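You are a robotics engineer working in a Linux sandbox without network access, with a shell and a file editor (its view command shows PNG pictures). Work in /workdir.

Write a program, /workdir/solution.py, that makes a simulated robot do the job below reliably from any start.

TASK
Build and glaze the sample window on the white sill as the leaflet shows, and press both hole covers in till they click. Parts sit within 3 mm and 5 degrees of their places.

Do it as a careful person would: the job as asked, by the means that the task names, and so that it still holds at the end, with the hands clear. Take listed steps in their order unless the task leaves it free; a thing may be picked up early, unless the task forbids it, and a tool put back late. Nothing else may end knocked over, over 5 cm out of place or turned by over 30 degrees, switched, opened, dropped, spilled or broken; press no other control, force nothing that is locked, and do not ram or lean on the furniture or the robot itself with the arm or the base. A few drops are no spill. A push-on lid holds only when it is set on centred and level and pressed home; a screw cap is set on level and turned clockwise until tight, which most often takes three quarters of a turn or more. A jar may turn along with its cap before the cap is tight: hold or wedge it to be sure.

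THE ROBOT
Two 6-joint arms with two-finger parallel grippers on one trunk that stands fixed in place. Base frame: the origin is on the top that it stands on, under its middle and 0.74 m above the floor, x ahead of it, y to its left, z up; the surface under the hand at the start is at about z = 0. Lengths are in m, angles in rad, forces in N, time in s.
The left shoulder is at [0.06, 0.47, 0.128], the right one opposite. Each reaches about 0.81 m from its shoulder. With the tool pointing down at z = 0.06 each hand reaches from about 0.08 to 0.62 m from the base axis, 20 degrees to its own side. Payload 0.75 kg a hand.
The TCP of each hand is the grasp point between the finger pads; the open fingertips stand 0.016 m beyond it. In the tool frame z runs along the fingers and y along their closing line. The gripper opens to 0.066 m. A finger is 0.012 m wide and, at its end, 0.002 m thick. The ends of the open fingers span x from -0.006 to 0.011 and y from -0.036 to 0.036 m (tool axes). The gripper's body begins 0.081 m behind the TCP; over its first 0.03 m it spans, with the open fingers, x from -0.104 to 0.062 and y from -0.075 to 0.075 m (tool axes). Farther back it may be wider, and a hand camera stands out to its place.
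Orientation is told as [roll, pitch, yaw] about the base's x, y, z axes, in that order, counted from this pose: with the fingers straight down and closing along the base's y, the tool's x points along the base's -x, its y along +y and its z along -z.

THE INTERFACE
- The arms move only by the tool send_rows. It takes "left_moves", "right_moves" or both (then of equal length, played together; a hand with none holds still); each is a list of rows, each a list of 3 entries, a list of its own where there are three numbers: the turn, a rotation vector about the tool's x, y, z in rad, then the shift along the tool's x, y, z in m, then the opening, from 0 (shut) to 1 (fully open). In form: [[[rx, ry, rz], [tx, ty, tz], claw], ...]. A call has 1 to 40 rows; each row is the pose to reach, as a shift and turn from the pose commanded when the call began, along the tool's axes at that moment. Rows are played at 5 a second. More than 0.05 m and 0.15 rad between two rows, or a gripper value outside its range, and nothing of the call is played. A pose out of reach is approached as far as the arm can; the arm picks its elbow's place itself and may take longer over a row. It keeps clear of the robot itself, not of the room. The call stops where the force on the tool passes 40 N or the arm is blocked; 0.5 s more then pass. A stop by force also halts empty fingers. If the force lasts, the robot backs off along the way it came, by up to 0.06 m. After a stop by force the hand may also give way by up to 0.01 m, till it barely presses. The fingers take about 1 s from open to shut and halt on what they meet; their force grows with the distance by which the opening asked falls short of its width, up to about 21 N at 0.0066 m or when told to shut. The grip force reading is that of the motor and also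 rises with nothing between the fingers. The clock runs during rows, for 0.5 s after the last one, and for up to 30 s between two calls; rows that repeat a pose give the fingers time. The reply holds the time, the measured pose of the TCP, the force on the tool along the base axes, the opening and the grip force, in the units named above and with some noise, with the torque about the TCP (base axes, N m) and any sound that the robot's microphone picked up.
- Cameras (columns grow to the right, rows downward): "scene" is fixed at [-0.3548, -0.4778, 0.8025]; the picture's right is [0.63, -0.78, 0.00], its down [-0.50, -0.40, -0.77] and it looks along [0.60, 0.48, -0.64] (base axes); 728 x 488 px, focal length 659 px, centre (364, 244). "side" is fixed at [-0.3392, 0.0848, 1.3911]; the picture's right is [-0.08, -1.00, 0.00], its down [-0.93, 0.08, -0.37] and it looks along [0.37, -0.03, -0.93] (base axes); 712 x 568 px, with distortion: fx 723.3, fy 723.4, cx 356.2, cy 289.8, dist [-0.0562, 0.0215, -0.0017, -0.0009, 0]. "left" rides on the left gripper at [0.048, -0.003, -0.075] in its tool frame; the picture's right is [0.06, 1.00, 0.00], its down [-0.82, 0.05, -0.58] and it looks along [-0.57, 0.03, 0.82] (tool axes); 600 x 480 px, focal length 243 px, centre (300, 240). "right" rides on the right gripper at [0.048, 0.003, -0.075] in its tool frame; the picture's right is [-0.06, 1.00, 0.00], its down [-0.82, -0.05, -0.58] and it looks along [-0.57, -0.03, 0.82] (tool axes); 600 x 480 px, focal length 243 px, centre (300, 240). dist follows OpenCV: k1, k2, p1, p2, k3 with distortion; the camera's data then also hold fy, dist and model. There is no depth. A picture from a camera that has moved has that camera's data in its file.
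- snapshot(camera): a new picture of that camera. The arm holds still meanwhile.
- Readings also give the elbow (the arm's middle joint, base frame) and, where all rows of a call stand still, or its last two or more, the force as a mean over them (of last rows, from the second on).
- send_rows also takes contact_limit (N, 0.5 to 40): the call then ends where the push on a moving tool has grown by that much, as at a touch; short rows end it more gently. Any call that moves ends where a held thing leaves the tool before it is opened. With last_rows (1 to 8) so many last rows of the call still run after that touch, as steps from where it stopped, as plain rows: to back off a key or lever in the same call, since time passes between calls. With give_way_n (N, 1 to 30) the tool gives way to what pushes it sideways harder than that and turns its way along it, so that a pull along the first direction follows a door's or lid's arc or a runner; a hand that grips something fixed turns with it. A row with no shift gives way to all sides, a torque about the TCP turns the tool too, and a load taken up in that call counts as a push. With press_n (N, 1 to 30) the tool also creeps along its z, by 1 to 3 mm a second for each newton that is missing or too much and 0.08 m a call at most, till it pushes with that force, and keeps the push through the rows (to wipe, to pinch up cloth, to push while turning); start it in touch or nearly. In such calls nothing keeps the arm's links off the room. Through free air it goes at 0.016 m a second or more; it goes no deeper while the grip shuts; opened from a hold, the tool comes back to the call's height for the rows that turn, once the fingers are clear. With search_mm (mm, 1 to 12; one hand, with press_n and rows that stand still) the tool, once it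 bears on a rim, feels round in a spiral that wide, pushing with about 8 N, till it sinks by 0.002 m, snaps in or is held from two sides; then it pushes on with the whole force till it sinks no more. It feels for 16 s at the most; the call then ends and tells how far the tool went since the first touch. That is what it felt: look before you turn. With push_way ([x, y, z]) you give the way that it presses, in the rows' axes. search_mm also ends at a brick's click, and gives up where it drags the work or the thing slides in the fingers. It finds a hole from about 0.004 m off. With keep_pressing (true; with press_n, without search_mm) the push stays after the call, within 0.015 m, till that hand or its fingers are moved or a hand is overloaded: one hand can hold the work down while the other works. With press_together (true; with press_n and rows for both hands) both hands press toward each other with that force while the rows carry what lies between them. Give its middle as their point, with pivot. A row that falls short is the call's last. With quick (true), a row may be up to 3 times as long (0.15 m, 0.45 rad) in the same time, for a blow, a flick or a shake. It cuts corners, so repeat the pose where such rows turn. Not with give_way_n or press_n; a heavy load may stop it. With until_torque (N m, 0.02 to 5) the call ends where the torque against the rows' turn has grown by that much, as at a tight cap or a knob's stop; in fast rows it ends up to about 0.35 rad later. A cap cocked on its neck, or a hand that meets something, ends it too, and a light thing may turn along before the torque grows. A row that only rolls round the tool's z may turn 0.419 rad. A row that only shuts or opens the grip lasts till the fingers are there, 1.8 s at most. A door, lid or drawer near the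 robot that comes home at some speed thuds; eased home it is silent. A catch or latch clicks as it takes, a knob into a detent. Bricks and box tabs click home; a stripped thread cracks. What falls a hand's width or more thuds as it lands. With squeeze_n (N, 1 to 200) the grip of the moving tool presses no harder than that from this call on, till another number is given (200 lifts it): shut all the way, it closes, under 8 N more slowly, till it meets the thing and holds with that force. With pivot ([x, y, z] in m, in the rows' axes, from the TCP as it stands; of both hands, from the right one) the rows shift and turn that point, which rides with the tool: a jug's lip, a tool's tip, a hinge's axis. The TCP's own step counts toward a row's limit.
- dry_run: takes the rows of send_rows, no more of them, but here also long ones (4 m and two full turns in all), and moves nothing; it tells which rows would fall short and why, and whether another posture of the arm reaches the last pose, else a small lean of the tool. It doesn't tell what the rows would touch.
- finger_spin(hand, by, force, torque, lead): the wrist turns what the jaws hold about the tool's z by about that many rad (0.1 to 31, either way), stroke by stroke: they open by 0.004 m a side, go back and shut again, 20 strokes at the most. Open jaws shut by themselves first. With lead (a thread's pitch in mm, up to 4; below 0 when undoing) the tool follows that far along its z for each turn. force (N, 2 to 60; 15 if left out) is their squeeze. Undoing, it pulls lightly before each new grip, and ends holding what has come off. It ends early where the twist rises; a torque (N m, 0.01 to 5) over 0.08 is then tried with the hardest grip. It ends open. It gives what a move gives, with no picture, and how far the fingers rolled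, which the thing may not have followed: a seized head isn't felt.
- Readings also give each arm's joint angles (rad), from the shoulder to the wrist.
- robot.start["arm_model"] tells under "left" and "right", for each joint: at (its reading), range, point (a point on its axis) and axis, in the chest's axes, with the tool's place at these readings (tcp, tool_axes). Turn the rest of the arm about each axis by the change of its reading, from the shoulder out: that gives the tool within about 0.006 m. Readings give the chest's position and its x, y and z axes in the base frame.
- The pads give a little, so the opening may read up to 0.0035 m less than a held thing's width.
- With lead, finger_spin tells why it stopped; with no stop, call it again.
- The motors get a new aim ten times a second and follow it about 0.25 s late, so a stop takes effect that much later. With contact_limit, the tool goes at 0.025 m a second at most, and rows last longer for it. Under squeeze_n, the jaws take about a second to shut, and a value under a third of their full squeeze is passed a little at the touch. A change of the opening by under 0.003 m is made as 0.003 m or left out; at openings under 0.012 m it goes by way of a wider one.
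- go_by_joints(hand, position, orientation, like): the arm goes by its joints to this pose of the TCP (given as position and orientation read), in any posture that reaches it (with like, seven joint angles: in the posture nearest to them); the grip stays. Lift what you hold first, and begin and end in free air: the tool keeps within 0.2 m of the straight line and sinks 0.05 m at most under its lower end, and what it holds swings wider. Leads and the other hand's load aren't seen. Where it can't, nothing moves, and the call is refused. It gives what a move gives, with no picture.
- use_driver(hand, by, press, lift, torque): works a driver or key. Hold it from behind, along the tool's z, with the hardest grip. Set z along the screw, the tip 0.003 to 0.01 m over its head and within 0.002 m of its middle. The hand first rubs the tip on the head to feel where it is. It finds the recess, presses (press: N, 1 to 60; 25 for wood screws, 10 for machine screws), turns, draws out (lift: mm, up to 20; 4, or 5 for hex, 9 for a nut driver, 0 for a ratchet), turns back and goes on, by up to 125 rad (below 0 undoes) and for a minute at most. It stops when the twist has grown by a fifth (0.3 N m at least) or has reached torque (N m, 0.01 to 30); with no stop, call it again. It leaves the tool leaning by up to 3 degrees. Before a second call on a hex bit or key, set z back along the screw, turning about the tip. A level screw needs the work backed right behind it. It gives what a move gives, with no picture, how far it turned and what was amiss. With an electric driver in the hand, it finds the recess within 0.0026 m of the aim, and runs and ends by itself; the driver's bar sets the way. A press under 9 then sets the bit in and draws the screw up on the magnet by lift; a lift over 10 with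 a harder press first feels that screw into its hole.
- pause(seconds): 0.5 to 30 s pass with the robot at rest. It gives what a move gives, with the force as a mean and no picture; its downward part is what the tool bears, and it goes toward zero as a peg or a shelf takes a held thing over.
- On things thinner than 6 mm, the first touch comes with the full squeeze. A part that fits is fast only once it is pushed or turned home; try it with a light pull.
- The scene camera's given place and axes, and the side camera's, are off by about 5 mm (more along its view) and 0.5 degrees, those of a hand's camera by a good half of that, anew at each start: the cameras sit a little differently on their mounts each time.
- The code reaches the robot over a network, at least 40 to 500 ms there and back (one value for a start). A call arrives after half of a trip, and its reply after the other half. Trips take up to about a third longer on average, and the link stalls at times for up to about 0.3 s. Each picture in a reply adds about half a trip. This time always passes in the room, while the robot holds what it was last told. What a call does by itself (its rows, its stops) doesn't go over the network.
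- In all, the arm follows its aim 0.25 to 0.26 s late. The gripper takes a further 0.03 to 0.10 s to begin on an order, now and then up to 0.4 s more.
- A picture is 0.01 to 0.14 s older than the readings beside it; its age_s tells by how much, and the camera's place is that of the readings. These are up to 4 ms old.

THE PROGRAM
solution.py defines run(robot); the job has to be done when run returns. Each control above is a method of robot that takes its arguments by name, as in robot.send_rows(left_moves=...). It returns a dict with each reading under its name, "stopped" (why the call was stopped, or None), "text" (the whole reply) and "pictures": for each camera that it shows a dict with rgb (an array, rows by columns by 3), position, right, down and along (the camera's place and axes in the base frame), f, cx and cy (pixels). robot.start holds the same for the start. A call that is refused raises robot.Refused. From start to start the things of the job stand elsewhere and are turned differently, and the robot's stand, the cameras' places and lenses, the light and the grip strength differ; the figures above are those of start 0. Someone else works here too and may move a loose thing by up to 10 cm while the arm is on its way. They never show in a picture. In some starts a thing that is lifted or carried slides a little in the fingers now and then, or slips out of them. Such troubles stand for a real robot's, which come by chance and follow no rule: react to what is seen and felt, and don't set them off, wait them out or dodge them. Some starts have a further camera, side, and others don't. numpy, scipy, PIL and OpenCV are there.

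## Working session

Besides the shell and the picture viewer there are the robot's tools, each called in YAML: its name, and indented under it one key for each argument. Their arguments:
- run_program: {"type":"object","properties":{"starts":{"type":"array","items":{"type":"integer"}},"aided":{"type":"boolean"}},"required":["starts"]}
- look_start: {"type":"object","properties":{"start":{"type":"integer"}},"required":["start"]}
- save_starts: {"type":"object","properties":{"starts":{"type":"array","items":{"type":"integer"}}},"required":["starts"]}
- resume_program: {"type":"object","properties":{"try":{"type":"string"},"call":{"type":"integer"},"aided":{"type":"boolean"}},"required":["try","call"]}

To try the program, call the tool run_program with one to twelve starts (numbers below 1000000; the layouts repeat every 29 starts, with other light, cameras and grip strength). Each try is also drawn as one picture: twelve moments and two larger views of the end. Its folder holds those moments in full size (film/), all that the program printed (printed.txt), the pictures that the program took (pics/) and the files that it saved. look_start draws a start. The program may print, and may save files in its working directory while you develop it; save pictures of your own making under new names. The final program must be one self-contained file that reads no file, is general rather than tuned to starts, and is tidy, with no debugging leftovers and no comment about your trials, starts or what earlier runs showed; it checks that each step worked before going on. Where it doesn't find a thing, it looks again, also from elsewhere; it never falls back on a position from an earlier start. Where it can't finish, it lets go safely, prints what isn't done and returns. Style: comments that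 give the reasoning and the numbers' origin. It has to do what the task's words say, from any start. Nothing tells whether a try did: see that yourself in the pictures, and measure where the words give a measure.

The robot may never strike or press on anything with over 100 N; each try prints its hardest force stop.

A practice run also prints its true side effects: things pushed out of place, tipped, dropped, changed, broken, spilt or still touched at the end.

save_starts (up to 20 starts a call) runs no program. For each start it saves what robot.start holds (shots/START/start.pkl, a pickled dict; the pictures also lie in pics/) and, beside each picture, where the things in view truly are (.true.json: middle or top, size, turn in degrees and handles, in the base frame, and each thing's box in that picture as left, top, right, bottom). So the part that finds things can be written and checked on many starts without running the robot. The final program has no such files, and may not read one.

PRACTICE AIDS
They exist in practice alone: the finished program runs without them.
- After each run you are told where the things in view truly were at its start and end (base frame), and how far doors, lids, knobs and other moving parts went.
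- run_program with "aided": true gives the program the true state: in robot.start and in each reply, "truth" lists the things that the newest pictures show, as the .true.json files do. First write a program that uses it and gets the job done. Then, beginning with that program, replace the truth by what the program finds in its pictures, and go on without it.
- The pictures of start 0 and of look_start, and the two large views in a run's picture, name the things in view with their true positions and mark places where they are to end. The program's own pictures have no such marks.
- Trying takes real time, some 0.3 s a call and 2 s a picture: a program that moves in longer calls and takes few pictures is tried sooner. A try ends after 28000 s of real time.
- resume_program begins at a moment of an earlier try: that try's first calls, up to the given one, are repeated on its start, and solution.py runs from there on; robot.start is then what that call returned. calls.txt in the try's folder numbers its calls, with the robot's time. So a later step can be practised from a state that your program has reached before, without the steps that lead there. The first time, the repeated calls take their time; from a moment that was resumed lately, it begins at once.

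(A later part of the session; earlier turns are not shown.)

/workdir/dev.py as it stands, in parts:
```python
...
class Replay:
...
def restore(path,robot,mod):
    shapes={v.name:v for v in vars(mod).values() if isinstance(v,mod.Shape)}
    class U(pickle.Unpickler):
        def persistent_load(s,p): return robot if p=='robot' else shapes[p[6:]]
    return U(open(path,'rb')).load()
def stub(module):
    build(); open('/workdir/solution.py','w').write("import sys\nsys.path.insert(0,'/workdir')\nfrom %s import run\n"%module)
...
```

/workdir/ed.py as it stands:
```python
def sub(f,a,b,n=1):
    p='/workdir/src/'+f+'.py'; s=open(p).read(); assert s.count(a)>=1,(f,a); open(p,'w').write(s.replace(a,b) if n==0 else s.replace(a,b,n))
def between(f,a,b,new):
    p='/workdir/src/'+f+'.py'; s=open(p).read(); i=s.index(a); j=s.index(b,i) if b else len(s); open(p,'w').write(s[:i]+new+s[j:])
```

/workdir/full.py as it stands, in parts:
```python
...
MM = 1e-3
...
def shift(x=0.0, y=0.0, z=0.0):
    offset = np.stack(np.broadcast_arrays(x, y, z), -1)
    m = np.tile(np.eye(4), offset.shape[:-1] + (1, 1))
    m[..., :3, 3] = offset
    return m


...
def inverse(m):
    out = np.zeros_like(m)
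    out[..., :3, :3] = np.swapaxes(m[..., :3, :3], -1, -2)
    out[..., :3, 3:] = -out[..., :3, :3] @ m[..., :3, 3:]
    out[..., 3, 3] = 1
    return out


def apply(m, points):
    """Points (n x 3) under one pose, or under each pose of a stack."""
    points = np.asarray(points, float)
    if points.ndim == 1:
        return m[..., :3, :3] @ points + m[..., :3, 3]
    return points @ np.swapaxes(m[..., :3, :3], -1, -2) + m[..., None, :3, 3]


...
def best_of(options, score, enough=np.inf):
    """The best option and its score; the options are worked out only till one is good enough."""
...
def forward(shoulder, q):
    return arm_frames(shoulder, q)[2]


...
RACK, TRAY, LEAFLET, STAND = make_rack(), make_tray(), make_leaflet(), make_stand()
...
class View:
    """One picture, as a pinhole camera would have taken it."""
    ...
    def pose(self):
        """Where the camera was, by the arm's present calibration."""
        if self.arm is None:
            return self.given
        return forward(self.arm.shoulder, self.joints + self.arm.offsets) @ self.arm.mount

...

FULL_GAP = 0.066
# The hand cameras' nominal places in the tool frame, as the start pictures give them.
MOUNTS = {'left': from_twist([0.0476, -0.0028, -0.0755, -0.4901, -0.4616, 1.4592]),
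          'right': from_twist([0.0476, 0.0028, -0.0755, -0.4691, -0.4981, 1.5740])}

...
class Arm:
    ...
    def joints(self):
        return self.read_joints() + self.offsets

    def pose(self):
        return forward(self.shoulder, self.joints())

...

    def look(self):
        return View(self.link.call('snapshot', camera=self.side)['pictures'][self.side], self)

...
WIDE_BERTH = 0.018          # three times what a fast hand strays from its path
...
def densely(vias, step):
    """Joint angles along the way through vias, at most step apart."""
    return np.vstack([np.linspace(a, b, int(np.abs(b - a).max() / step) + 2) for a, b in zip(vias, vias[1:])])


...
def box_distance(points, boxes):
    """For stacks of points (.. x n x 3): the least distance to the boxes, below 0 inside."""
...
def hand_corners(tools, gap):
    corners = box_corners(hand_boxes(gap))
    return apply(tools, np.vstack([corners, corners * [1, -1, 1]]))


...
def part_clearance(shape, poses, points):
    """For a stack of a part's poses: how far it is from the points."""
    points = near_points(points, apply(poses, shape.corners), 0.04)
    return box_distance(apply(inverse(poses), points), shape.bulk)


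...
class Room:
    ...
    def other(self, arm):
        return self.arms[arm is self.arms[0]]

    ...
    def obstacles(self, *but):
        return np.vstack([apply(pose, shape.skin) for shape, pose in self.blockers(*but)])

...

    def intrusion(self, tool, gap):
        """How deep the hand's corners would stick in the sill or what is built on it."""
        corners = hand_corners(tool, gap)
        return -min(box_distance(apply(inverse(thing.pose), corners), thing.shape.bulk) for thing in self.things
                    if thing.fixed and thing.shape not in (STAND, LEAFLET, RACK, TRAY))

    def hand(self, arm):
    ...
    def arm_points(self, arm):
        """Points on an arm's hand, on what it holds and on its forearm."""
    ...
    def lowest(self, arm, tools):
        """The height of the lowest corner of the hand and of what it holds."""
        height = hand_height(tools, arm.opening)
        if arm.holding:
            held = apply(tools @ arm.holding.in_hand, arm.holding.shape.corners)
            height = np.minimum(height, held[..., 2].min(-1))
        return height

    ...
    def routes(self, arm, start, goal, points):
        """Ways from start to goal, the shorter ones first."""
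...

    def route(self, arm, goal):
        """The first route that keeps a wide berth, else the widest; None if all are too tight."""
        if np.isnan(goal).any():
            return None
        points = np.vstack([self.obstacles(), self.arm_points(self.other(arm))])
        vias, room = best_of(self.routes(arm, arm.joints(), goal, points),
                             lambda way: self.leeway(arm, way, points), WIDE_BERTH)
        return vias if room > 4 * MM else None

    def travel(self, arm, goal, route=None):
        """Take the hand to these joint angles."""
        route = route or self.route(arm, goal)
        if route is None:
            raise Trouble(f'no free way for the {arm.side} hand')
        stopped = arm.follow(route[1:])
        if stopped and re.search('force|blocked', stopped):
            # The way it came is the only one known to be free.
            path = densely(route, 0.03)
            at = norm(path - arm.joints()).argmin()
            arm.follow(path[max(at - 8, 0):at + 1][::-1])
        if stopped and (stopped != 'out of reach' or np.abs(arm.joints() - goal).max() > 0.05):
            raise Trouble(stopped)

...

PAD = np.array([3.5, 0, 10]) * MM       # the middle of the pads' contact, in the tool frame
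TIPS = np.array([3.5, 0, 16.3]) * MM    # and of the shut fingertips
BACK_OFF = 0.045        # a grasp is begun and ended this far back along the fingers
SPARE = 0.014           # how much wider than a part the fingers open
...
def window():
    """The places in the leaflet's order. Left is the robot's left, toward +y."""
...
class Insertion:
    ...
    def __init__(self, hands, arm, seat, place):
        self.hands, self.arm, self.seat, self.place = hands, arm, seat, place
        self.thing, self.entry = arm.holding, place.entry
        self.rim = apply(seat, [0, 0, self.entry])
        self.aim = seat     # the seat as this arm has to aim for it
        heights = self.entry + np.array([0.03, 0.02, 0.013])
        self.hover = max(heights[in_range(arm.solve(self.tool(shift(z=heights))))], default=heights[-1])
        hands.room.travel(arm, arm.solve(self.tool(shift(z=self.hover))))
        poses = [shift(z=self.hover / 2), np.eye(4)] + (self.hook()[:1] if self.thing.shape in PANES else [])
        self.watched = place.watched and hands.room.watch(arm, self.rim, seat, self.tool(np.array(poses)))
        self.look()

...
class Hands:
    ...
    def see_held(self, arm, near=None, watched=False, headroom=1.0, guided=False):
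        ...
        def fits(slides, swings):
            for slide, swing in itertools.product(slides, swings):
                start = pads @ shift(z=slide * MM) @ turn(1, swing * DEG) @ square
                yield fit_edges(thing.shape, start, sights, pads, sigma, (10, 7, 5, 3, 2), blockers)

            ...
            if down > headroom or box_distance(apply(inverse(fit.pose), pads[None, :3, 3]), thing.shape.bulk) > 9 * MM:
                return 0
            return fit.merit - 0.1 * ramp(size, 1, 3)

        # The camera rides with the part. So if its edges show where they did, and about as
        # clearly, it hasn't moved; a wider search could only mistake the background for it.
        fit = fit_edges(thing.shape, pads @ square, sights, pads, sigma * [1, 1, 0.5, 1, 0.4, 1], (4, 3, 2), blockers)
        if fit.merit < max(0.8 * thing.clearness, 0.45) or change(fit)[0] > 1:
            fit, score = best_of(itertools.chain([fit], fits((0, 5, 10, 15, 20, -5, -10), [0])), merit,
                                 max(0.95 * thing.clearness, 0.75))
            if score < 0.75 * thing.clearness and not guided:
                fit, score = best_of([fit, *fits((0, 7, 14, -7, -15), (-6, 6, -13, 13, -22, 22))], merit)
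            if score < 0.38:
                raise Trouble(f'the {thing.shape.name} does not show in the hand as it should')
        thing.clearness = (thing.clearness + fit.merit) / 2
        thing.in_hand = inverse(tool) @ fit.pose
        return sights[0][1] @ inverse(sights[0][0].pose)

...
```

```bash
cd /workdir && python - <<'EOF'
from ed import *
sub('40_arm',"""FULL_GAP = 0.066
""","""FULL_GAP = 0.066
PAD = np.array([3.5, 0, 10]) * MM       # the middle of the pads' contact, in the tool frame
TIPS = np.array([3.5, 0, 16.3]) * MM    # and of the shut fingertips
""")
sub('80_plan',"""PAD = np.array([3.5, 0, 10]) * MM       # the middle of the pads' contact, in the tool frame
TIPS = np.array([3.5, 0, 16.3]) * MM    # and of the shut fingertips
""","")
sub('40_arm','''    def look(self):
        return View(''','''    def longest_slide(self):
        """How far the held part could slide down before it leaves the pads."""
        tool, thing = self.pose(), self.holding
        return apply(tool @ thing.in_hand, thing.shape.corners)[:, 2].max() - apply(tool, PAD)[2]

    def look(self):
        return View(''')
sub('50_room','''    def intrusion(self, tool, gap):
        """How deep the hand's corners would stick in the sill or what is built on it."""
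        corners = hand_corners(tool, gap)
        return -min(box_distance(apply(inverse(thing.pose), corners), thing.shape.bulk) for thing in self.things
                    if thing.fixed and thing.shape not in (STAND, LEAFLET, RACK, TRAY))
''','''    def built(self):
        """The sill and what is built on it."""
        return [thing for thing in self.things if thing.fixed and thing.shape not in (STAND, LEAFLET, RACK, TRAY)]

    def intrusion(self, tool, gap):
        """How deep the hand's corners would stick in the window."""
        corners = hand_corners(tool, gap)
        return -min(box_distance(apply(inverse(thing.pose), corners), thing.shape.bulk) for thing in self.built())
''')
between('50_room','    def route(self, arm, goal):','    def travel(','''    def allows_for_slide(self, arm, vias):
        """Whether a held part that slid as far as it can would still pass over the window."""
        if not arm.holding:
            return True
        points = np.vstack([apply(thing.pose, thing.shape.skin) for thing in self.built()])
        poses = shift(z=-arm.longest_slide()) @ forward(arm.shoulder, densely(vias, 0.04)) @ arm.holding.in_hand
        room = part_clearance(arm.holding.shape, poses, points)
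        return room.min() > min(room[0], room[-1], 0.008) - 0.003

    def route(self, arm, goal):
        """The first route that keeps a wide berth and, if any does, allows for a slide; else the
        widest. None if all are too tight."""
        def worth(way):
            leeway = self.leeway(arm, way, points)
            return leeway if leeway < WIDE_BERTH else 1 + self.allows_for_slide(arm, way)

        if np.isnan(goal).any():
            return None
        points = np.vstack([self.obstacles(), self.arm_points(self.other(arm))])
        vias, room = best_of(self.routes(arm, arm.joints(), goal, points), worth, 2)
        return vias if room > 4 * MM else None

''')
sub('90_hands',"""        heights = self.entry + np.array([0.03, 0.02, 0.013])
""","""        heights = self.entry + np.array([arm.longest_slide() + 0.008, 0.03, 0.02, 0.013])
""")
sub('90_hands',"""fits((0, 5, 10, 15, 20, -5, -10), [0])), merit,
                                 max(0.95 * thing.clearness, 0.75))""","""fits((*range(0, 41, 5), -5, -10), [0])), merit,
                                 max(0.95 * thing.clearness, 0.75))""")
sub('90_hands',"fits((0, 7, 14, -7, -15), (-6, 6, -13, 13, -22, 22))","fits((0, 7, 14, 22, 30, -7, -15), (-6, 6, -13, 13, -22, 22))")
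EOF
python -c "import dev; dev.stub('y1')"; grep -n "heights" src/90_hands.py
cat > u2.py <<'EOF'
# replay to each insertion's travel and compare the routes with / without the slide allowance
import sys,re,glob,os,dev,numpy as np,time
import full
from full import *
runs=[os.path.basename(d) for a in sys.argv[1:] for d in sorted(glob.glob('/workdir/runs/'+a))]
old=Room.travel
def probe(s,arm,goal,route=None):
    if not arm.holding: return old(s,arm,goal,route)
    t0=time.time(); a=s.route(arm,goal); t1=time.time()
    keep=Room.allows_for_slide; ok=a is not None and s.allows_for_slide(arm,a); Room.allows_for_slide=lambda *x:True; b=s.route(arm,goal); Room.allows_for_slide=keep
    L=lambda v:np.abs(np.diff(v,axis=0))[:,:3].max(1).sum() if v is not None else -1
    H=lambda v:s.lowest(arm,forward(arm.shoulder,densely(v,.04))).max()*1e3 if v is not None else -1
    print(run,robot.n,'%-12s slide %.0f ok %d len %.2f/%.2f top %.0f/%.0f  %.1fs/%.1fs'%(arm.holding.shape.name[:12],arm.longest_slide()*1e3,ok,L(a),L(b),H(a),H(b),t1-t0,time.time()-t1),flush=True)
    raise dev.End('')
Room.travel=probe
for run in runs:
    d='/workdir/runs/'+run
    for l in open(d+'/spy.txt'):
        m=re.match(r'(\d+) PLAN (.*?) (left|right) from',l)
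        if m and 'direct' in l and 'block' not in l:
            n=max([int(f[-7:-4]) for f in glob.glob(d+'/s[0-9][0-9][0-9].pkl') if int(f[-7:-4])<=int(m.group(1))])
            robot=dev.Replay(d,n=n); job=dev.restore(d+'/s%03d.pkl'%n,robot,full)
            try: job.run()
            except dev.End as e:
                if str(e): print(run,n,e)
EOF
export OMP_NUM_THREADS=1; (timeout 500 python u2.py '040_start10[1-4]' > /tmp/u2a.txt 2>&1 &) ; timeout 500 python u2.py '041_start11[2-5]' > /tmp/u2b.txt 2>&1; sleep 10; cat /tmp/u2a.txt /tmp/u2b.txt | cut -c5-110
```

```text
34:        heights = self.entry + np.array([arm.longest_slide() + 0.008, 0.03, 0.02, 0.013])
35:        self.hover = max(heights[in_range(arm.solve(self.tool(shift(z=heights))))], default=heights[-1])
291:        thing, heights = arm.holding, np.array([0.035, 0.018, 0.008, -0.001])
292:        tools = shift(z=heights) @ pose @ inverse(thing.in_hand)
300:        for height in heights[1:]:
start101 84 spigot       slide 16 ok 1 len 1.07/1.07 top 136/136  0.1s/0.1s
start101 107 spigot       slide 17 ok 1 len 0.95/0.95 top 130/130  0.1s/0.1s
start101 150 spigot       slide 16 ok 1 len 0.99/0.99 top 137/137  0.0s/0.0s
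start101 281 stile        slide 40 ok 1 len 1.18/1.18 top 139/139  0.0s/0.0s
start101 306 stile        slide 37 ok 1 len 0.88/0.88 top 130/130  0.0s/0.0s
start101 331 mullion      slide 39 ok 1 len 1.69/1.69 top 158/158  0.1s/0.1s
start101 356 green pane   slide 37 ok 1 len 1.09/1.09 top 191/190  0.1s/0.0s
start101 390 blue pane    slide 37 ok 1 len 1.37/1.37 top 174/174  0.0s/0.0s
start101 424 head rail    slide 15 ok 1 len 0.98/0.98 top 176/176  0.2s/0.2s
start101 454 hole cover   slide 2 ok 1 len 1.18/1.18 top 235/235  1.8s/1.8s
start101 501 hole cover   slide 1 ok 1 len 1.21/1.21 top 196/196  0.0s/0.0s
start102 84 spigot       slide 17 ok 1 len 0.79/0.79 top 130/130  0.1s/0.1s
start102 107 spigot       slide 16 ok 1 len 1.37/1.37 top 140/140  0.1s/0.1s
start102 141 spigot       slide 16 ok 1 len 0.99/0.99 top 132/132  0.1s/0.1s
start102 307 stile        slide 35 ok 1 len 1.29/1.29 top 140/140  0.1s/0.1s
start102 332 stile        slide 38 ok 1 len 0.94/0.94 top 140/140  0.0s/0.0s
start102 356 mullion      slide 37 ok 1 len 1.75/1.75 top 160/160  0.1s/0.1s
start102 381 green pane   slide 39 ok 1 len 1.04/1.04 top 191/191  0.1s/0.0s
start102 418 blue pane    slide 34 ok 1 len 1.44/1.44 top 186/186  0.1s/0.1s
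start102 455 head rail    slide 15 ok 1 len 1.21/1.21 top 174/174  0.1s/0.1s
start102 504 hole cover   slide 3 ok 1 len 1.19/1.19 top 198/198  0.3s/0.3s
start102 537 hole cover   slide 3 ok 1 len 0.76/0.76 top 196/196  0.2s/0.2s
start103 66 spigot       slide 18 ok 1 len 1.52/1.52 top 146/146  0.1s/0.1s
start103 90 spigot       slide 17 ok 1 len 0.85/0.85 top 132/132  0.1s/0.1s
start103 112 spigot       slide 16 ok 1 len 0.72/0.72 top 130/130  0.1s/0.1s
start103 301 stile        slide 39 ok 1 len 1.46/1.46 top 144/144  0.1s/0.1s
start103 326 stile        slide 39 ok 1 len 0.97/0.97 top 139/139  0.0s/0.0s
start103 351 mullion      slide 38 ok 1 len 0.93/0.93 top 165/165  0.3s/0.2s
start103 377 green pane   slide 39 ok 1 len 0.98/0.88 top 191/191  0.1s/0.0s
start103 414 blue pane    slide 38 ok 1 len 1.25/1.25 top 190/190  0.0s/0.0s
start103 448 head rail    slide 16 ok 1 len 0.76/0.76 top 174/174  0.3s/0.3s
start103 496 hole cover   slide 3 ok 1 len 1.03/1.03 top 196/196  0.2s/0.2s
start103 529 hole cover   slide 3 ok 1 len 0.87/0.87 top 196/196  0.0s/0.0s
start104 84 spigot       slide 18 ok 1 len 1.30/1.30 top 144/144  0.1s/0.1s
start104 107 spigot       slide 15 ok 1 len 1.38/1.38 top 134/134  0.1s/0.1s
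start104 129 spigot       slide 16 ok 1 len 0.78/0.78 top 130/130  0.1s/0.1s
start104 372 stile        slide 38 ok 1 len 1.38/1.38 top 147/147  0.1s/0.1s
start104 397 stile        slide 38 ok 1 len 0.97/0.97 top 135/135  0.0s/0.0s
start104 422 mullion      slide 39 ok 1 len 1.80/1.80 top 160/160  0.1s/0.1s
start104 447 green pane   slide 38 ok 1 len 1.20/0.93 top 206/191  0.2s/0.1s
start104 484 blue pane    slide 39 ok 1 len 1.38/1.38 top 191/191  0.1s/0.1s
start104 521 head rail    slide 15 ok 1 len 1.03/1.03 top 174/174  0.1s/0.1s
start104 552 hole cover   slide 2 ok 1 len 1.37/1.37 top 201/201  0.4s/0.4s
start104 585 hole cover   slide 2 ok 1 len 1.04/1.04 top 196/196  0.1s/0.1s
start112 66 spigot       slide 18 ok 1 len 1.49/1.49 top 133/133  0.1s/0.1s
start112 242 spigot       slide 15 ok 1 len 1.69/1.69 top 142/142  0.1s/0.1s
start112 296 spigot       slide 16 ok 1 len 0.95/0.95 top 134/134  0.1s/0.1s
start112 500 stile        slide 39 ok 1 len 0.95/0.95 top 132/132  0.0s/0.0s
start112 525 stile        slide 38 ok 1 len 1.16/1.16 top 133/133  0.0s/0.0s
start112 549 mullion      slide 37 ok 1 len 1.63/1.63 top 200/200  0.2s/0.2s
start112 574 green pane   slide 40 ok 1 len 1.34/1.34 top 192/192  0.0s/0.0s
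start112 611 blue pane    slide 15 ok 1 len 1.40/1.40 top 164/164  0.0s/0.0s
start112 645 head rail    slide 13 ok 1 len 0.71/0.71 top 174/174  0.1s/0.1s
start112 709 hole cover   slide 3 ok 1 len 0.72/0.72 top 196/196  0.4s/0.4s
start112 741 hole cover   slide 2 ok 1 len 1.05/1.05 top 196/196  0.0s/0.0s
start113 66 spigot       slide 14 ok 1 len 1.19/1.19 top 130/130  0.1s/0.1s
start113 89 spigot       slide 15 ok 1 len 1.83/1.83 top 162/162  0.1s/0.1s
start113 111 spigot       slide 17 ok 1 len 0.74/0.74 top 131/131  0.0s/0.1s
start113 240 stile        slide 41 ok 1 len 0.92/0.92 top 130/130  0.2s/0.2s
start113 265 stile        slide 38 ok 1 len 0.82/0.82 top 130/130  0.0s/0.0s
start113 290 mullion      slide 40 ok 1 len 0.66/0.66 top 130/130  0.1s/0.1s
start113 314 green pane   slide 39 ok 1 len 1.09/1.09 top 192/192  0.1s/0.0s
start113 348 blue pane    slide 37 ok 1 len 1.15/1.15 top 200/175  0.2s/0.1s
start113 382 head rail    slide 15 ok 1 len 1.09/1.09 top 175/175  0.3s/0.3s
start113 505 hole cover   slide 2 ok 1 len 0.91/0.91 top 197/197  0.2s/0.2s
start113 551 hole cover   slide 3 ok 1 len 1.38/1.38 top 198/198  0.0s/0.0s
start114 90 spigot       slide 17 ok 1 len 1.23/1.23 top 145/145  0.1s/0.1s
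start114 113 spigot       slide 16 ok 1 len 1.36/1.36 top 139/139  0.1s/0.1s
start114 135 spigot       slide 17 ok 1 len 0.97/0.97 top 139/139  0.1s/0.1s
start114 328 stile        slide 37 ok 1 len 1.57/1.57 top 159/159  0.1s/0.1s
start114 353 stile        slide 39 ok 1 len 0.83/0.83 top 137/137  0.0s/0.0s
start114 377 mullion      slide 39 ok 1 len 0.74/0.74 top 130/130  0.1s/0.1s
start114 402 green pane   slide 40 ok 1 len 1.16/1.04 top 193/193  0.1s/0.0s
start114 439 blue pane    slide 39 ok 1 len 1.31/1.31 top 191/191  0.1s/0.1s
start114 477 blue pane    slide 32 ok 1 len 0.20/0.20 top 185/185  0.0s/0.0s
start114 511 head rail    slide 17 ok 1 len 0.63/0.63 top 174/174  0.3s/0.3s
start114 560 hole cover   slide 3 ok 1 len 1.44/1.44 top 206/206  0.2s/0.2s
start114 607 hole cover   slide 3 ok 1 len 1.21/1.21 top 196/196  0.0s/0.0s
start115 66 spigot       slide 16 ok 1 len 1.14/1.14 top 130/130  0.1s/0.1s
start115 88 spigot       slide 18 ok 1 len 1.12/1.12 top 130/130  0.1s/0.1s
start115 111 spigot       slide 15 ok 1 len 0.71/0.71 top 132/132  0.1s/0.1s
start115 359 stile        slide 39 ok 1 len 1.61/1.61 top 155/155  0.1s/0.1s
start115 384 stile        slide 38 ok 1 len 0.72/0.72 top 132/132  0.0s/0.0s
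start115 408 mullion      slide 39 ok 1 len 0.81/0.81 top 130/130  0.1s/0.1s
start115 433 green pane   slide 39 ok 1 len 1.06/0.94 top 191/191  0.1s/0.0s
start115 471 blue pane    slide 39 ok 1 len 1.36/1.36 top 191/191  0.0s/0.1s
start115 487 blue pane    slide 5 ok 1 len 0.75/0.75 top 131/131  0.2s/0.2s
start115 546 head rail    slide 13 ok 1 len 0.64/0.64 top 174/174  0.4s/0.3s
start115 595 hole cover   slide 3 ok 1 len 1.46/1.46 top 205/205  0.3s/0.3s
start115 655 hole cover   slide 1 ok 1 len 1.28/1.28 top 196/196  0.3s/0.3s
```

run_program:
  starts: [122,123,124,125,126,127,128,129,130,131,132,115]
  aided: true

```text
start 122: the program ran to its end; ended at 933 s after 621 calls; force stops 0; side effects: none; picture: runs/042_start122/film.png
truly, at the start (base frame, m): frame spigot middle [0.065, -0.267, 0.023], turned -11.0 degrees; white window stile middle [0.152, -0.228, 0.052], turned -174.0 degrees; frame spigot middle [0.33, -0.436, 0.023], turned -101.0 degrees; white window mullion middle [0.134, -0.13, 0.052], turned 70.0 degrees; frame spigot middle [0.366, -0.265, 0.023], turned -33.0 degrees; white window stile middle [0.483, -0.273, 0.052], turned 157.0 degrees; blue setting block middle [0.462, 0.255, 0.009], turned 34.0 degrees; blue setting block middle [0.214, 0.271, 0.009], turned 8.0 degrees; blue setting block middle [0.176, 0.18, 0.009], turned 10.0 degrees; blue setting block middle [0.2, 0.434, 0.009], turned 76.0 degrees; green tinted pane middle [0.371, 0.365, 0.055], turned -90.0 degrees; blue tinted pane middle [0.431, 0.365, 0.055], turned -90.0 degrees; white head rail middle [0.238, -0.009, 0.019], turned -89.0 degrees; black hole cover middle [0.17, -0.326, 0.008], turned 157.0 degrees; black hole cover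 middle [0.449, -0.006, 0.008], turned -60.0 degrees; leaflet middle [0.606, -0.006, 0.133], turned -90.0 degrees
truly, at the end (base frame, m): frame spigot middle [0.341, 0.198, 0.043], turned 90.0 degrees; white window stile middle [0.342, 0.194, 0.092], turned -90.0 degrees; frame spigot middle [0.341, -0.158, 0.043], turned -90.0 degrees; white window mullion middle [0.341, 0.02, 0.092], turned 90.0 degrees; frame spigot middle [0.341, 0.02, 0.043], turned -90.0 degrees; white window stile middle [0.342, -0.154, 0.092], turned 90.0 degrees; blue setting block middle [0.341, -0.032, 0.044], turned -90.0 degrees; blue setting block middle [0.341, 0.072, 0.044], turned 90.0 degrees; blue setting block middle [0.341, -0.106, 0.044], turned 90.0 degrees; blue setting block middle [0.341, 0.146, 0.044], turned -90.0 degrees; green tinted pane middle [0.341, 0.11, 0.092], turned -90.0 degrees; blue tinted pane middle [0.342, -0.069, 0.092], turned 90.0 degrees; white head rail middle [0.341, 0.02, 0.148], turned -90.0 degrees; black hole cover middle [0.341, -0.158, 0.167], turned 171.0 degrees; black hole cover middle [0.341, 0.198, 0.167], turned -75.0 degrees
The window is built and both covers have clicked.

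start 123: the program ran to its end; ended at 928 s after 536 calls; force stops 0; side effects: none; picture: runs/042_start123/film.png
truly, at the start (base frame, m): frame spigot middle [0.164, -0.352, 0.023], turned -97.0 degrees; white window stile middle [0.292, -0.279, 0.052], turned -111.0 degrees; frame spigot middle [0.403, -0.043, 0.023], turned -128.0 degrees; white window mullion middle [0.445, -0.109, 0.052], turned 164.0 degrees; frame spigot middle [0.254, -0.118, 0.023], turned 49.0 degrees; white window stile middle [0.521, -0.227, 0.052], turned 105.0 degrees; blue setting block middle [0.216, 0.388, 0.009], turned -1.0 degrees; blue setting block middle [0.316, 0.447, 0.009], turned -55.0 degrees; blue setting block middle [0.246, 0.147, 0.009], turned 115.0 degrees; blue setting block middle [0.213, 0.293, 0.009], turned 168.0 degrees; green tinted pane middle [0.371, 0.365, 0.055], turned -90.0 degrees; blue tinted pane middle [0.431, 0.365, 0.055], turned -90.0 degrees; white head rail middle [0.159, -0.016, 0.019], turned -96.0 degrees; black hole cover middle [0.245, -0.171, 0.008], turned 44.0 degrees; black hole cover middle [0.435, -0.448, 0.008], turned -100.0 degrees; leaflet middle [0.617, 0.033, 0.133], turned -88.0 degrees
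truly, at the end (base frame, m): frame spigot middle [0.341, -0.158, 0.043], turned 90.0 degrees; white window stile middle [0.342, -0.154, 0.092], turned 90.0 degrees; frame spigot middle [0.341, 0.198, 0.043], turned -90.0 degrees; white window mullion middle [0.341, 0.02, 0.092], turned -90.0 degrees; frame spigot middle [0.341, 0.02, 0.043], turned 90.0 degrees; white window stile middle [0.341, 0.194, 0.092], turned -90.0 degrees; blue setting block middle [0.341, 0.071, 0.044], turned -90.0 degrees; blue setting block middle [0.341, 0.146, 0.044], turned 90.0 degrees; blue setting block middle [0.341, -0.107, 0.044], turned 90.0 degrees; blue setting block middle [0.341, -0.033, 0.044], turned -90.0 degrees; green tinted pane middle [0.342, 0.109, 0.092], turned -90.0 degrees; blue tinted pane middle [0.341, -0.071, 0.092], turned -90.0 degrees; white head rail middle [0.341, 0.02, 0.148], turned 90.0 degrees; black hole cover middle [0.341, 0.198, 0.167], turned 164.0 degrees; black hole cover middle [0.342, -0.158, 0.167], turned 37.0 degrees
The window is built and both covers have clicked.

start 124: the program ran to its end; ended at 829 s after 533 calls; force stops 0; side effects: none; picture: runs/042_start124/film.png
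truly, at the start (base frame, m): frame spigot middle [0.227, -0.142, 0.023], turned 26.0 degrees; white window stile middle [0.297, -0.302, 0.052], turned 37.0 degrees; frame spigot middle [0.428, 0.019, 0.023], turned 170.0 degrees; white window mullion middle [0.419, -0.327, 0.052], turned 122.0 degrees; frame spigot middle [0.356, -0.262, 0.023], turned -148.0 degrees; white window stile middle [0.454, -0.21, 0.052], turned -1.0 degrees; blue setting block middle [0.237, 0.121, 0.009], turned 37.0 degrees; blue setting block middle [0.195, 0.336, 0.009], turned 11.0 degrees; blue setting block middle [0.253, -0.012, 0.009], turned -60.0 degrees; blue setting block middle [0.457, 0.16, 0.009], turned -116.0 degrees; green tinted pane middle [0.371, 0.365, 0.055], turned -90.0 degrees; blue tinted pane middle [0.431, 0.365, 0.055], turned -90.0 degrees; white head rail middle [0.128, -0.135, 0.019], turned 93.0 degrees; black hole cover middle [0.414, -0.403, 0.008], turned 158.0 degrees; black hole cover middle [0.363, -0.352, 0.008], turned -62.0 degrees; leaflet middle [0.615, 0.02, 0.133], turned -90.0 degrees
truly, at the end (base frame, m): frame spigot middle [0.341, 0.02, 0.043], turned -90.0 degrees; white window stile middle [0.341, -0.155, 0.092], turned 90.0 degrees; frame spigot middle [0.341, 0.198, 0.043], turned 91.0 degrees; white window mullion middle [0.341, 0.019, 0.092], turned 90.0 degrees; frame spigot middle [0.341, -0.158, 0.043], turned -90.0 degrees; white window stile middle [0.341, 0.193, 0.092], turned -90.0 degrees; blue setting block middle [0.341, -0.033, 0.044], turned 90.0 degrees; blue setting block middle [0.341, 0.146, 0.044], turned 90.0 degrees; blue setting block middle [0.341, -0.106, 0.044], turned -90.0 degrees; blue setting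 block middle [0.341, 0.071, 0.044], turned 90.0 degrees; green tinted pane middle [0.341, 0.109, 0.092], turned -90.0 degrees; blue tinted pane middle [0.341, -0.071, 0.092], turned -90.0 degrees; white head rail middle [0.341, 0.019, 0.148], turned 90.0 degrees; black hole cover middle [0.342, -0.159, 0.167], turned -65.0 degrees; black hole cover middle [0.341, 0.197, 0.167], turned 124.0 degrees
The window is built and both covers have clicked.

start 125: the program ran to its end; ended at 1036 s after 631 calls; force stops 0; side effects: none; picture: runs/042_start125/film.png
truly, at the start (base frame, m): frame spigot middle [0.396, -0.092, 0.023], turned 175.0 degrees; white window stile middle [0.415, 0.012, 0.052], turned -16.0 degrees; frame spigot middle [0.225, -0.046, 0.023], turned -125.0 degrees; white window mullion middle [0.388, 0.2, 0.052], turned 5.0 degrees; frame spigot middle [0.041, -0.334, 0.023], turned -38.0 degrees; white window stile middle [0.335, -0.28, 0.052], turned -171.0 degrees; blue setting block middle [0.124, 0.334, 0.009], turned 99.0 degrees; blue setting block middle [0.177, 0.298, 0.009], turned 134.0 degrees; blue setting block middle [0.497, 0.376, 0.009], turned 123.0 degrees; blue setting block middle [0.099, 0.107, 0.009], turned -127.0 degrees; green tinted pane middle [0.321, 0.415, 0.055], turned -90.0 degrees; blue tinted pane middle [0.381, 0.415, 0.055], turned -90.0 degrees; white head rail middle [0.171, 0.07, 0.019], turned -89.0 degrees; black hole cover middle [0.278, -0.215, 0.008], turned -164.0 degrees; black hole cover middle [-0.002, -0.165, 0.008], turned 88.0 degrees; leaflet middle [0.565, 0.093, 0.133], turned -90.0 degrees
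truly, at the end (base frame, m): frame spigot middle [0.291, 0.07, 0.043], turned -91.0 degrees; white window stile middle [0.291, 0.244, 0.092], turned -90.0 degrees; frame spigot middle [0.291, 0.248, 0.043], turned 90.0 degrees; white window mullion middle [0.291, 0.07, 0.092], turned -90.0 degrees; frame spigot middle [0.291, -0.108, 0.043], turned 90.0 degrees; white window stile middle [0.292, -0.104, 0.092], turned 90.0 degrees; blue setting block middle [0.291, 0.122, 0.044], turned -90.0 degrees; blue setting block middle [0.291, 0.018, 0.044], turned 90.0 degrees; blue setting block middle [0.291, 0.196, 0.044], turned -90.0 degrees; blue setting block middle [0.291, -0.056, 0.044], turned -90.0 degrees; green tinted pane middle [0.292, 0.16, 0.092], turned -90.0 degrees; blue tinted pane middle [0.292, -0.019, 0.092], turned -90.0 degrees; white head rail middle [0.292, 0.07, 0.148], turned 90.0 degrees; black hole cover middle [0.292, -0.108, 0.167], turned -82.0 degrees; black hole cover middle [0.292, 0.248, 0.167], turned 52.0 degrees
The window is built and both covers have clicked.

start 126: the program ran to its end; ended at 884 s after 494 calls; force stops 0; side effects: none; picture: runs/042_start126/film.png
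truly, at the start (base frame, m): frame spigot middle [0.132, -0.189, 0.023], turned -40.0 degrees; white window stile middle [0.541, -0.372, 0.052], turned 158.0 degrees; frame spigot middle [0.169, -0.132, 0.023], turned 154.0 degrees; white window mullion middle [0.4, -0.558, 0.052], turned 27.0 degrees; frame spigot middle [0.349, -0.335, 0.023], turned 53.0 degrees; white window stile middle [0.525, -0.244, 0.052], turned -46.0 degrees; blue setting block middle [0.23, 0.113, 0.009], turned 5.0 degrees; blue setting block middle [0.427, 0.125, 0.009], turned -76.0 degrees; blue setting block middle [0.174, 0.06, 0.009], turned 79.0 degrees; blue setting block middle [0.232, 0.335, 0.009], turned -6.0 degrees; green tinted pane middle [0.371, 0.315, 0.055], turned -90.0 degrees; blue tinted pane middle [0.431, 0.315, 0.055], turned -90.0 degrees; white head rail middle [0.251, -0.167, 0.019], turned 101.0 degrees; black hole cover middle [0.127, -0.061, 0.008], turned 16.0 degrees; black hole cover middle [0.218, -0.47, 0.008], turned 64.0 degrees; leaflet middle [0.579, 0.047, 0.133], turned -93.0 degrees
truly, at the end (base frame, m): frame spigot middle [0.341, -0.03, 0.043], turned -90.0 degrees; white window stile middle [0.341, -0.204, 0.092], turned 90.0 degrees; frame spigot middle [0.341, 0.148, 0.043], turned -90.0 degrees; white window mullion middle [0.342, -0.03, 0.092], turned 90.0 degrees; frame spigot middle [0.341, -0.208, 0.043], turned 90.0 degrees; white window stile middle [0.342, 0.144, 0.092], turned -90.0 degrees; blue setting block middle [0.341, -0.082, 0.044], turned 90.0 degrees; blue setting block middle [0.341, 0.022, 0.044], turned 90.0 degrees; blue setting block middle [0.341, -0.156, 0.044], turned -90.0 degrees; blue setting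 block middle [0.341, 0.096, 0.044], turned 90.0 degrees; green tinted pane middle [0.341, 0.059, 0.092], turned -90.0 degrees; blue tinted pane middle [0.341, -0.12, 0.092], turned -90.0 degrees; white head rail middle [0.342, -0.03, 0.148], turned -90.0 degrees; black hole cover middle [0.342, 0.148, 0.167], turned 66.0 degrees; black hole cover middle [0.341, -0.208, 0.167], turned 74.0 degrees
The window is built and both covers have clicked.

start 127: the program ran to its end; ended at 1120 s after 633 calls; force stops 0; side effects: none; picture: runs/042_start127/film.png
truly, at the start (base frame, m): frame spigot middle [0.281, -0.396, 0.023], turned -130.0 degrees; white window stile middle [0.377, -0.615, 0.052], turned -35.0 degrees; frame spigot middle [0.137, -0.328, 0.023], turned 169.0 degrees; white window mullion middle [0.357, -0.505, 0.052], turned 135.0 degrees; frame spigot middle [0.435, -0.189, 0.023], turned -26.0 degrees; white window stile middle [0.104, -0.269, 0.052], turned 170.0 degrees; blue setting block middle [0.445, 0.094, 0.009], turned -40.0 degrees; blue setting block middle [0.267, 0.201, 0.009], turned -30.0 degrees; blue setting block middle [0.43, 0.159, 0.009], turned -93.0 degrees; blue setting block middle [0.616, 0.237, 0.009], turned 56.0 degrees; green tinted pane middle [0.371, 0.265, 0.055], turned -90.0 degrees; blue tinted pane middle [0.431, 0.265, 0.055], turned -90.0 degrees; white head rail middle [0.23, -0.116, 0.019], turned -90.0 degrees; black hole cover middle [0.129, -0.164, 0.008], turned 2.0 degrees; black hole cover middle [0.164, -0.556, 0.008], turned 164.0 degrees; leaflet middle [0.601, -0.112, 0.133], turned -92.0 degrees
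truly, at the end (base frame, m): frame spigot middle [0.341, -0.258, 0.043], turned -90.0 degrees; white window stile middle [0.342, -0.254, 0.092], turned 90.0 degrees; frame spigot middle [0.341, -0.08, 0.043], turned 90.0 degrees; white window mullion middle [0.341, -0.08, 0.092], turned -90.0 degrees; frame spigot middle [0.341, 0.098, 0.043], turned 90.0 degrees; white window stile middle [0.342, 0.094, 0.092], turned -90.0 degrees; blue setting block middle [0.341, -0.206, 0.044], turned -90.0 degrees; blue setting block middle [0.341, -0.029, 0.044], turned -90.0 degrees; blue setting block middle [0.341, -0.132, 0.044], turned -90.0 degrees; blue setting block middle [0.341, 0.046, 0.044], turned -90.0 degrees; green tinted pane middle [0.342, 0.008, 0.092], turned -90.0 degrees; blue tinted pane middle [0.342, -0.17, 0.092], turned 90.0 degrees; white head rail middle [0.342, -0.08, 0.148], turned -90.0 degrees; black hole cover middle [0.341, 0.098, 0.167], turned 51.0 degrees; black hole cover middle [0.342, -0.258, 0.167], turned -157.0 degrees
The window is built and both covers have clicked.

start 128: the program ran to its end; ended at 956 s after 667 calls; force stops 0; side effects: none; picture: runs/042_start128/film.png
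truly, at the start (base frame, m): frame spigot middle [0.438, -0.141, 0.023], turned -141.0 degrees; white window stile middle [0.186, -0.355, 0.052], turned -104.0 degrees; frame spigot middle [0.232, -0.214, 0.023], turned 45.0 degrees; white window mullion middle [0.265, -0.384, 0.052], turned 163.0 degrees; frame spigot middle [0.171, -0.292, 0.023], turned 75.0 degrees; white window stile middle [0.281, -0.513, 0.052], turned -89.0 degrees; blue setting block middle [0.185, 0.316, 0.009], turned 82.0 degrees; blue setting block middle [0.6, 0.208, 0.009], turned -93.0 degrees; blue setting block middle [0.425, 0.081, 0.009], turned -51.0 degrees; blue setting block middle [0.482, 0.179, 0.009], turned -43.0 degrees; green tinted pane middle [0.371, 0.265, 0.055], turned -90.0 degrees; blue tinted pane middle [0.431, 0.265, 0.055], turned -90.0 degrees; white head rail middle [0.195, 0.068, 0.019], turned 80.0 degrees; black hole cover middle [0.35, -0.41, 0.008], turned 40.0 degrees; black hole cover middle [0.429, -0.314, 0.008], turned -146.0 degrees; leaflet middle [0.581, -0.139, 0.133], turned -87.0 degrees
truly, at the end (base frame, m): frame spigot middle [0.341, 0.098, 0.043], turned -90.0 degrees; white window stile middle [0.341, 0.093, 0.092], turned -90.0 degrees; frame spigot middle [0.341, -0.08, 0.043], turned 90.0 degrees; white window mullion middle [0.341, -0.081, 0.092], turned -90.0 degrees; frame spigot middle [0.341, -0.258, 0.043], turned -90.0 degrees; white window stile middle [0.341, -0.254, 0.092], turned 90.0 degrees; blue setting block middle [0.341, 0.046, 0.044], turned 90.0 degrees; blue setting block middle [0.341, -0.029, 0.044], turned -90.0 degrees; blue setting block middle [0.341, -0.206, 0.044], turned -90.0 degrees; blue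 setting block middle [0.341, -0.132, 0.044], turned 90.0 degrees; green tinted pane middle [0.341, 0.007, 0.092], turned 90.0 degrees; blue tinted pane middle [0.342, -0.17, 0.092], turned 90.0 degrees; white head rail middle [0.341, -0.081, 0.148], turned 90.0 degrees; black hole cover middle [0.342, -0.259, 0.167], turned 122.0 degrees; black hole cover middle [0.34, 0.097, 0.167], turned -160.0 degrees; tongued end channel middle [0.251, 0.756, 0.043], turned -86.0 degrees
setting block 1: the setting block is not where it was
The window is built and both covers have clicked.

start 129: the program ran to its end; ended at 885 s after 560 calls; force stops 0; side effects: none; picture: runs/042_start129/film.png
truly, at the start (base frame, m): frame spigot middle [0.414, -0.418, 0.023], turned -180.0 degrees; white window stile middle [0.409, -0.351, 0.052], turned -121.0 degrees; frame spigot middle [0.316, -0.477, 0.023], turned -92.0 degrees; white window mullion middle [0.462, -0.147, 0.052], turned -175.0 degrees; frame spigot middle [0.132, -0.239, 0.023], turned -126.0 degrees; white window stile middle [0.212, -0.478, 0.052], turned 75.0 degrees; blue setting block middle [0.465, 0.061, 0.009], turned -36.0 degrees; blue setting block middle [0.463, 0.236, 0.009], turned -86.0 degrees; blue setting block middle [0.489, 0.287, 0.009], turned 171.0 degrees; blue setting block middle [0.217, 0.251, 0.009], turned -176.0 degrees; green tinted pane middle [0.371, 0.365, 0.055], turned -90.0 degrees; blue tinted pane middle [0.431, 0.365, 0.055], turned -90.0 degrees; white head rail middle [0.171, 0.006, 0.019], turned 79.0 degrees; black hole cover middle [0.451, -0.088, 0.008], turned -93.0 degrees; black hole cover middle [0.136, -0.338, 0.008], turned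 101.0 degrees; leaflet middle [0.612, 0.004, 0.133], turned -91.0 degrees
truly, at the end (base frame, m): white window stile middle [0.341, 0.194, 0.092], turned -90.0 degrees; frame spigot middle [0.341, -0.158, 0.043], turned 90.0 degrees; white window mullion middle [0.341, 0.02, 0.092], turned -90.0 degrees; frame spigot middle [0.341, 0.198, 0.043], turned 91.0 degrees; white window stile middle [0.341, -0.154, 0.092], turned 90.0 degrees; blue setting block middle [0.341, -0.107, 0.044], turned -90.0 degrees; blue setting block middle [0.341, -0.032, 0.044], turned 90.0 degrees; blue setting block middle [0.342, 0.146, 0.044], turned -90.0 degrees; blue setting block middle [0.341, 0.072, 0.044], turned -90.0 degrees; green tinted pane middle [0.342, 0.109, 0.092], turned -90.0 degrees; blue tinted pane middle [0.341, -0.07, 0.092], turned -90.0 degrees; white head rail middle [0.342, 0.02, 0.148], turned -90.0 degrees; black hole cover middle [0.342, 0.198, 0.167], turned 59.0 degrees; black hole cover middle [0.342, -0.158, 0.167], turned 65.0 degrees
setting block 1: the setting block is not where it was
The window is built and both covers have clicked.

start 130: the program ran to its end; ended at 955 s after 505 calls; force stops 0; side effects: none; picture: runs/042_start130/film.png
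truly, at the start (base frame, m): frame spigot middle [0.28, -0.163, 0.023], turned 84.0 degrees; white window stile middle [0.473, -0.338, 0.052], turned -132.0 degrees; frame spigot middle [0.476, -0.187, 0.023], turned -5.0 degrees; white window mullion middle [0.044, -0.281, 0.052], turned -132.0 degrees; frame spigot middle [0.362, -0.381, 0.023], turned 147.0 degrees; white window stile middle [0.428, -0.184, 0.052], turned -120.0 degrees; blue setting block middle [0.258, 0.339, 0.009], turned 83.0 degrees; blue setting block middle [0.102, 0.203, 0.009], turned 179.0 degrees; blue setting block middle [0.459, 0.194, 0.009], turned -131.0 degrees; blue setting block middle [0.164, 0.124, 0.009], turned -27.0 degrees; green tinted pane middle [0.371, 0.365, 0.055], turned -90.0 degrees; blue tinted pane middle [0.431, 0.365, 0.055], turned -90.0 degrees; white head rail middle [0.236, 0.084, 0.019], turned -84.0 degrees; black hole cover middle [0.437, -0.011, 0.008], turned 30.0 degrees; black hole cover middle [0.257, -0.4, 0.008], turned 86.0 degrees; leaflet middle [0.611, -0.001, 0.133], turned -90.0 degrees
truly, at the end (base frame, m): frame spigot middle [0.341, 0.198, 0.043], turned 90.0 degrees; white window stile middle [0.341, -0.154, 0.092], turned 90.0 degrees; frame spigot middle [0.341, 0.02, 0.043], turned -90.0 degrees; white window mullion middle [0.341, 0.02, 0.092], turned 90.0 degrees; frame spigot middle [0.341, -0.158, 0.043], turned 90.0 degrees; white window stile middle [0.341, 0.193, 0.092], turned -90.0 degrees; blue setting block middle [0.341, 0.146, 0.044], turned -90.0 degrees; blue setting block middle [0.341, 0.072, 0.044], turned 90.0 degrees; blue setting block middle [0.341, -0.032, 0.044], turned -89.0 degrees; blue setting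 block middle [0.341, -0.106, 0.044], turned 90.0 degrees; green tinted pane middle [0.341, 0.109, 0.092], turned -90.0 degrees; blue tinted pane middle [0.342, -0.07, 0.092], turned 90.0 degrees; white head rail middle [0.341, 0.02, 0.148], turned -90.0 degrees; black hole cover middle [0.341, 0.198, 0.167], turned -159.0 degrees; black hole cover middle [0.342, -0.158, 0.167], turned -164.0 degrees
The window is built and both covers have clicked.

start 131: the program ran to its end; ended at 897 s after 649 calls; force stops 0; side effects: none; picture: runs/042_start131/film.png
truly, at the start (base frame, m): frame spigot middle [0.456, -0.217, 0.023], turned -176.0 degrees; white window stile middle [0.418, 0.08, 0.052], turned -116.0 degrees; frame spigot middle [0.399, -0.331, 0.023], turned -17.0 degrees; white window mullion middle [0.019, -0.249, 0.052], turned 0.0 degrees; frame spigot middle [0.147, -0.342, 0.023], turned 99.0 degrees; white window stile middle [0.286, -0.32, 0.052], turned 46.0 degrees; blue setting block middle [0.423, 0.236, 0.009], turned -124.0 degrees; blue setting block middle [0.263, 0.013, 0.009], turned -126.0 degrees; blue setting block middle [0.245, 0.198, 0.009], turned 143.0 degrees; blue setting block middle [0.234, 0.366, 0.009], turned -50.0 degrees; green tinted pane middle [0.371, 0.365, 0.055], turned -90.0 degrees; blue tinted pane middle [0.431, 0.365, 0.055], turned -90.0 degrees; white head rail middle [0.126, 0.094, 0.019], turned -79.0 degrees; black hole cover middle [0.414, -0.109, 0.008], turned 90.0 degrees; black hole cover middle [0.465, -0.304, 0.008], turned 19.0 degrees; leaflet middle [0.564, 0.054, 0.133], turned -90.0 degrees
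truly, at the end (base frame, m): frame spigot middle [0.341, 0.198, 0.043], turned -90.0 degrees; white window stile middle [0.341, 0.194, 0.092], turned -90.0 degrees; frame spigot middle [0.341, 0.02, 0.043], turned -90.0 degrees; white window mullion middle [0.341, 0.02, 0.092], turned -90.0 degrees; frame spigot middle [0.341, -0.158, 0.043], turned -90.0 degrees; white window stile middle [0.341, -0.154, 0.092], turned 90.0 degrees; blue setting block middle [0.341, 0.071, 0.044], turned 90.0 degrees; blue setting block middle [0.341, -0.106, 0.044], turned -90.0 degrees; blue setting block middle [0.341, -0.032, 0.044], turned 90.0 degrees; blue setting block middle [0.341, 0.146, 0.044], turned 90.0 degrees; green tinted pane middle [0.341, 0.11, 0.092], turned -90.0 degrees; blue tinted pane middle [0.341, -0.071, 0.092], turned -90.0 degrees; white head rail middle [0.341, 0.02, 0.148], turned -90.0 degrees; black hole cover middle [0.341, 0.198, 0.167], turned -124.0 degrees; black hole cover middle [0.341, -0.158, 0.167], turned 116.0 degrees
setting block 1: the setting block is not where it was
The window is built and both covers have clicked.

start 132: the program ran to its end; ended at 1010 s after 556 calls; force stops 0; side effects: none; picture: runs/042_start132/film.png
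truly, at the start (base frame, m): frame spigot middle [0.449, -0.168, 0.023], turned 21.0 degrees; white window stile middle [0.316, -0.31, 0.052], turned -97.0 degrees; frame spigot middle [0.263, -0.032, 0.023], turned 28.0 degrees; white window mullion middle [0.523, -0.197, 0.052], turned 9.0 degrees; frame spigot middle [0.43, -0.097, 0.023], turned 95.0 degrees; white window stile middle [0.464, -0.29, 0.052], turned -139.0 degrees; blue setting block middle [0.266, 0.178, 0.009], turned -84.0 degrees; blue setting block middle [0.181, 0.37, 0.009], turned -135.0 degrees; blue setting block middle [0.208, 0.556, 0.009], turned -1.0 degrees; blue setting block middle [0.319, 0.517, 0.009], turned 178.0 degrees; green tinted pane middle [0.371, 0.415, 0.055], turned -90.0 degrees; blue tinted pane middle [0.431, 0.415, 0.055], turned -90.0 degrees; white head rail middle [0.181, 0.067, 0.019], turned 97.0 degrees; black hole cover middle [0.374, -0.273, 0.008], turned 103.0 degrees; black hole cover middle [0.325, -0.262, 0.008], turned -142.0 degrees; leaflet middle [0.586, 0.076, 0.133], turned -93.0 degrees
truly, at the end (base frame, m): white window stile middle [0.341, -0.103, 0.092], turned 90.0 degrees; frame spigot middle [0.341, 0.248, 0.043], turned 90.0 degrees; white window mullion middle [0.341, 0.07, 0.092], turned 90.0 degrees; frame spigot middle [0.341, 0.07, 0.043], turned 90.0 degrees; white window stile middle [0.341, 0.244, 0.092], turned -90.0 degrees; blue setting block middle [0.341, -0.056, 0.044], turned -90.0 degrees; blue setting block middle [0.341, 0.018, 0.044], turned 90.0 degrees; blue setting block middle [0.342, 0.195, 0.044], turned 90.0 degrees; blue setting block middle [0.342, 0.121, 0.044], turned 90.0 degrees; green tinted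 pane middle [0.342, 0.159, 0.092], turned 90.0 degrees; blue tinted pane middle [0.342, -0.018, 0.092], turned -90.0 degrees; white head rail middle [0.341, 0.07, 0.148], turned 90.0 degrees; black hole cover middle [0.341, -0.108, 0.167], turned 171.0 degrees; black hole cover middle [0.342, 0.248, 0.167], turned 41.0 degrees
middle spigot: the spigot is not where it was
The window is built and both covers have clicked.

start 115: the program ran to its end; ended at 835 s after 551 calls; force stops 0; side effects: none; picture: runs/042_start115/film.png
truly, at the start (base frame, m): frame spigot middle [0.073, 0.125, 0.023], turned 4.0 degrees; white window stile middle [0.403, -0.093, 0.052], turned 170.0 degrees; frame spigot middle [0.227, -0.1, 0.023], turned -28.0 degrees; white window mullion middle [0.401, -0.186, 0.052], turned 50.0 degrees; frame spigot middle [0.258, -0.179, 0.023], turned 114.0 degrees; white window stile middle [0.362, -0.254, 0.052], turned -39.0 degrees; blue setting block middle [0.217, 0.422, 0.009], turned 131.0 degrees; blue setting block middle [0.437, 0.275, 0.009], turned 67.0 degrees; blue setting block middle [0.207, 0.324, 0.009], turned -118.0 degrees; blue setting block middle [0.424, 0.203, 0.009], turned 134.0 degrees; green tinted pane middle [0.321, 0.415, 0.055], turned -90.0 degrees; blue tinted pane middle [0.381, 0.415, 0.055], turned -90.0 degrees; white head rail middle [0.159, 0.038, 0.019], turned -85.0 degrees; black hole cover middle [0.093, -0.234, 0.008], turned -152.0 degrees; black hole cover middle [0.079, -0.352, 0.008], turned -58.0 degrees; leaflet middle [0.567, 0.059, 0.133], turned -91.0 degrees
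truly, at the end (base frame, m): frame spigot middle [0.291, 0.248, 0.043], turned -90.0 degrees; white window stile middle [0.291, 0.244, 0.092], turned -90.0 degrees; frame spigot middle [0.291, 0.07, 0.043], turned 90.0 degrees; white window mullion middle [0.291, 0.071, 0.092], turned -90.0 degrees; frame spigot middle [0.291, -0.108, 0.043], turned 90.0 degrees; white window stile middle [0.291, -0.103, 0.092], turned 90.0 degrees; blue setting block middle [0.292, 0.195, 0.044], turned -90.0 degrees; blue setting block middle [0.291, 0.018, 0.044], turned 90.0 degrees; blue setting block middle [0.291, 0.122, 0.044], turned 90.0 degrees; blue setting block middle [0.291, -0.056, 0.044], turned 90.0 degrees; green tinted pane middle [0.291, 0.159, 0.092], turned -90.0 degrees; blue tinted pane middle [0.292, -0.019, 0.092], turned -90.0 degrees; white head rail middle [0.291, 0.07, 0.148], turned 90.0 degrees; black hole cover middle [0.291, 0.248, 0.167], turned -50.0 degrees; black hole cover middle [0.291, -0.108, 0.167], turned 26.0 degrees
The window is built and both covers have clicked.
```

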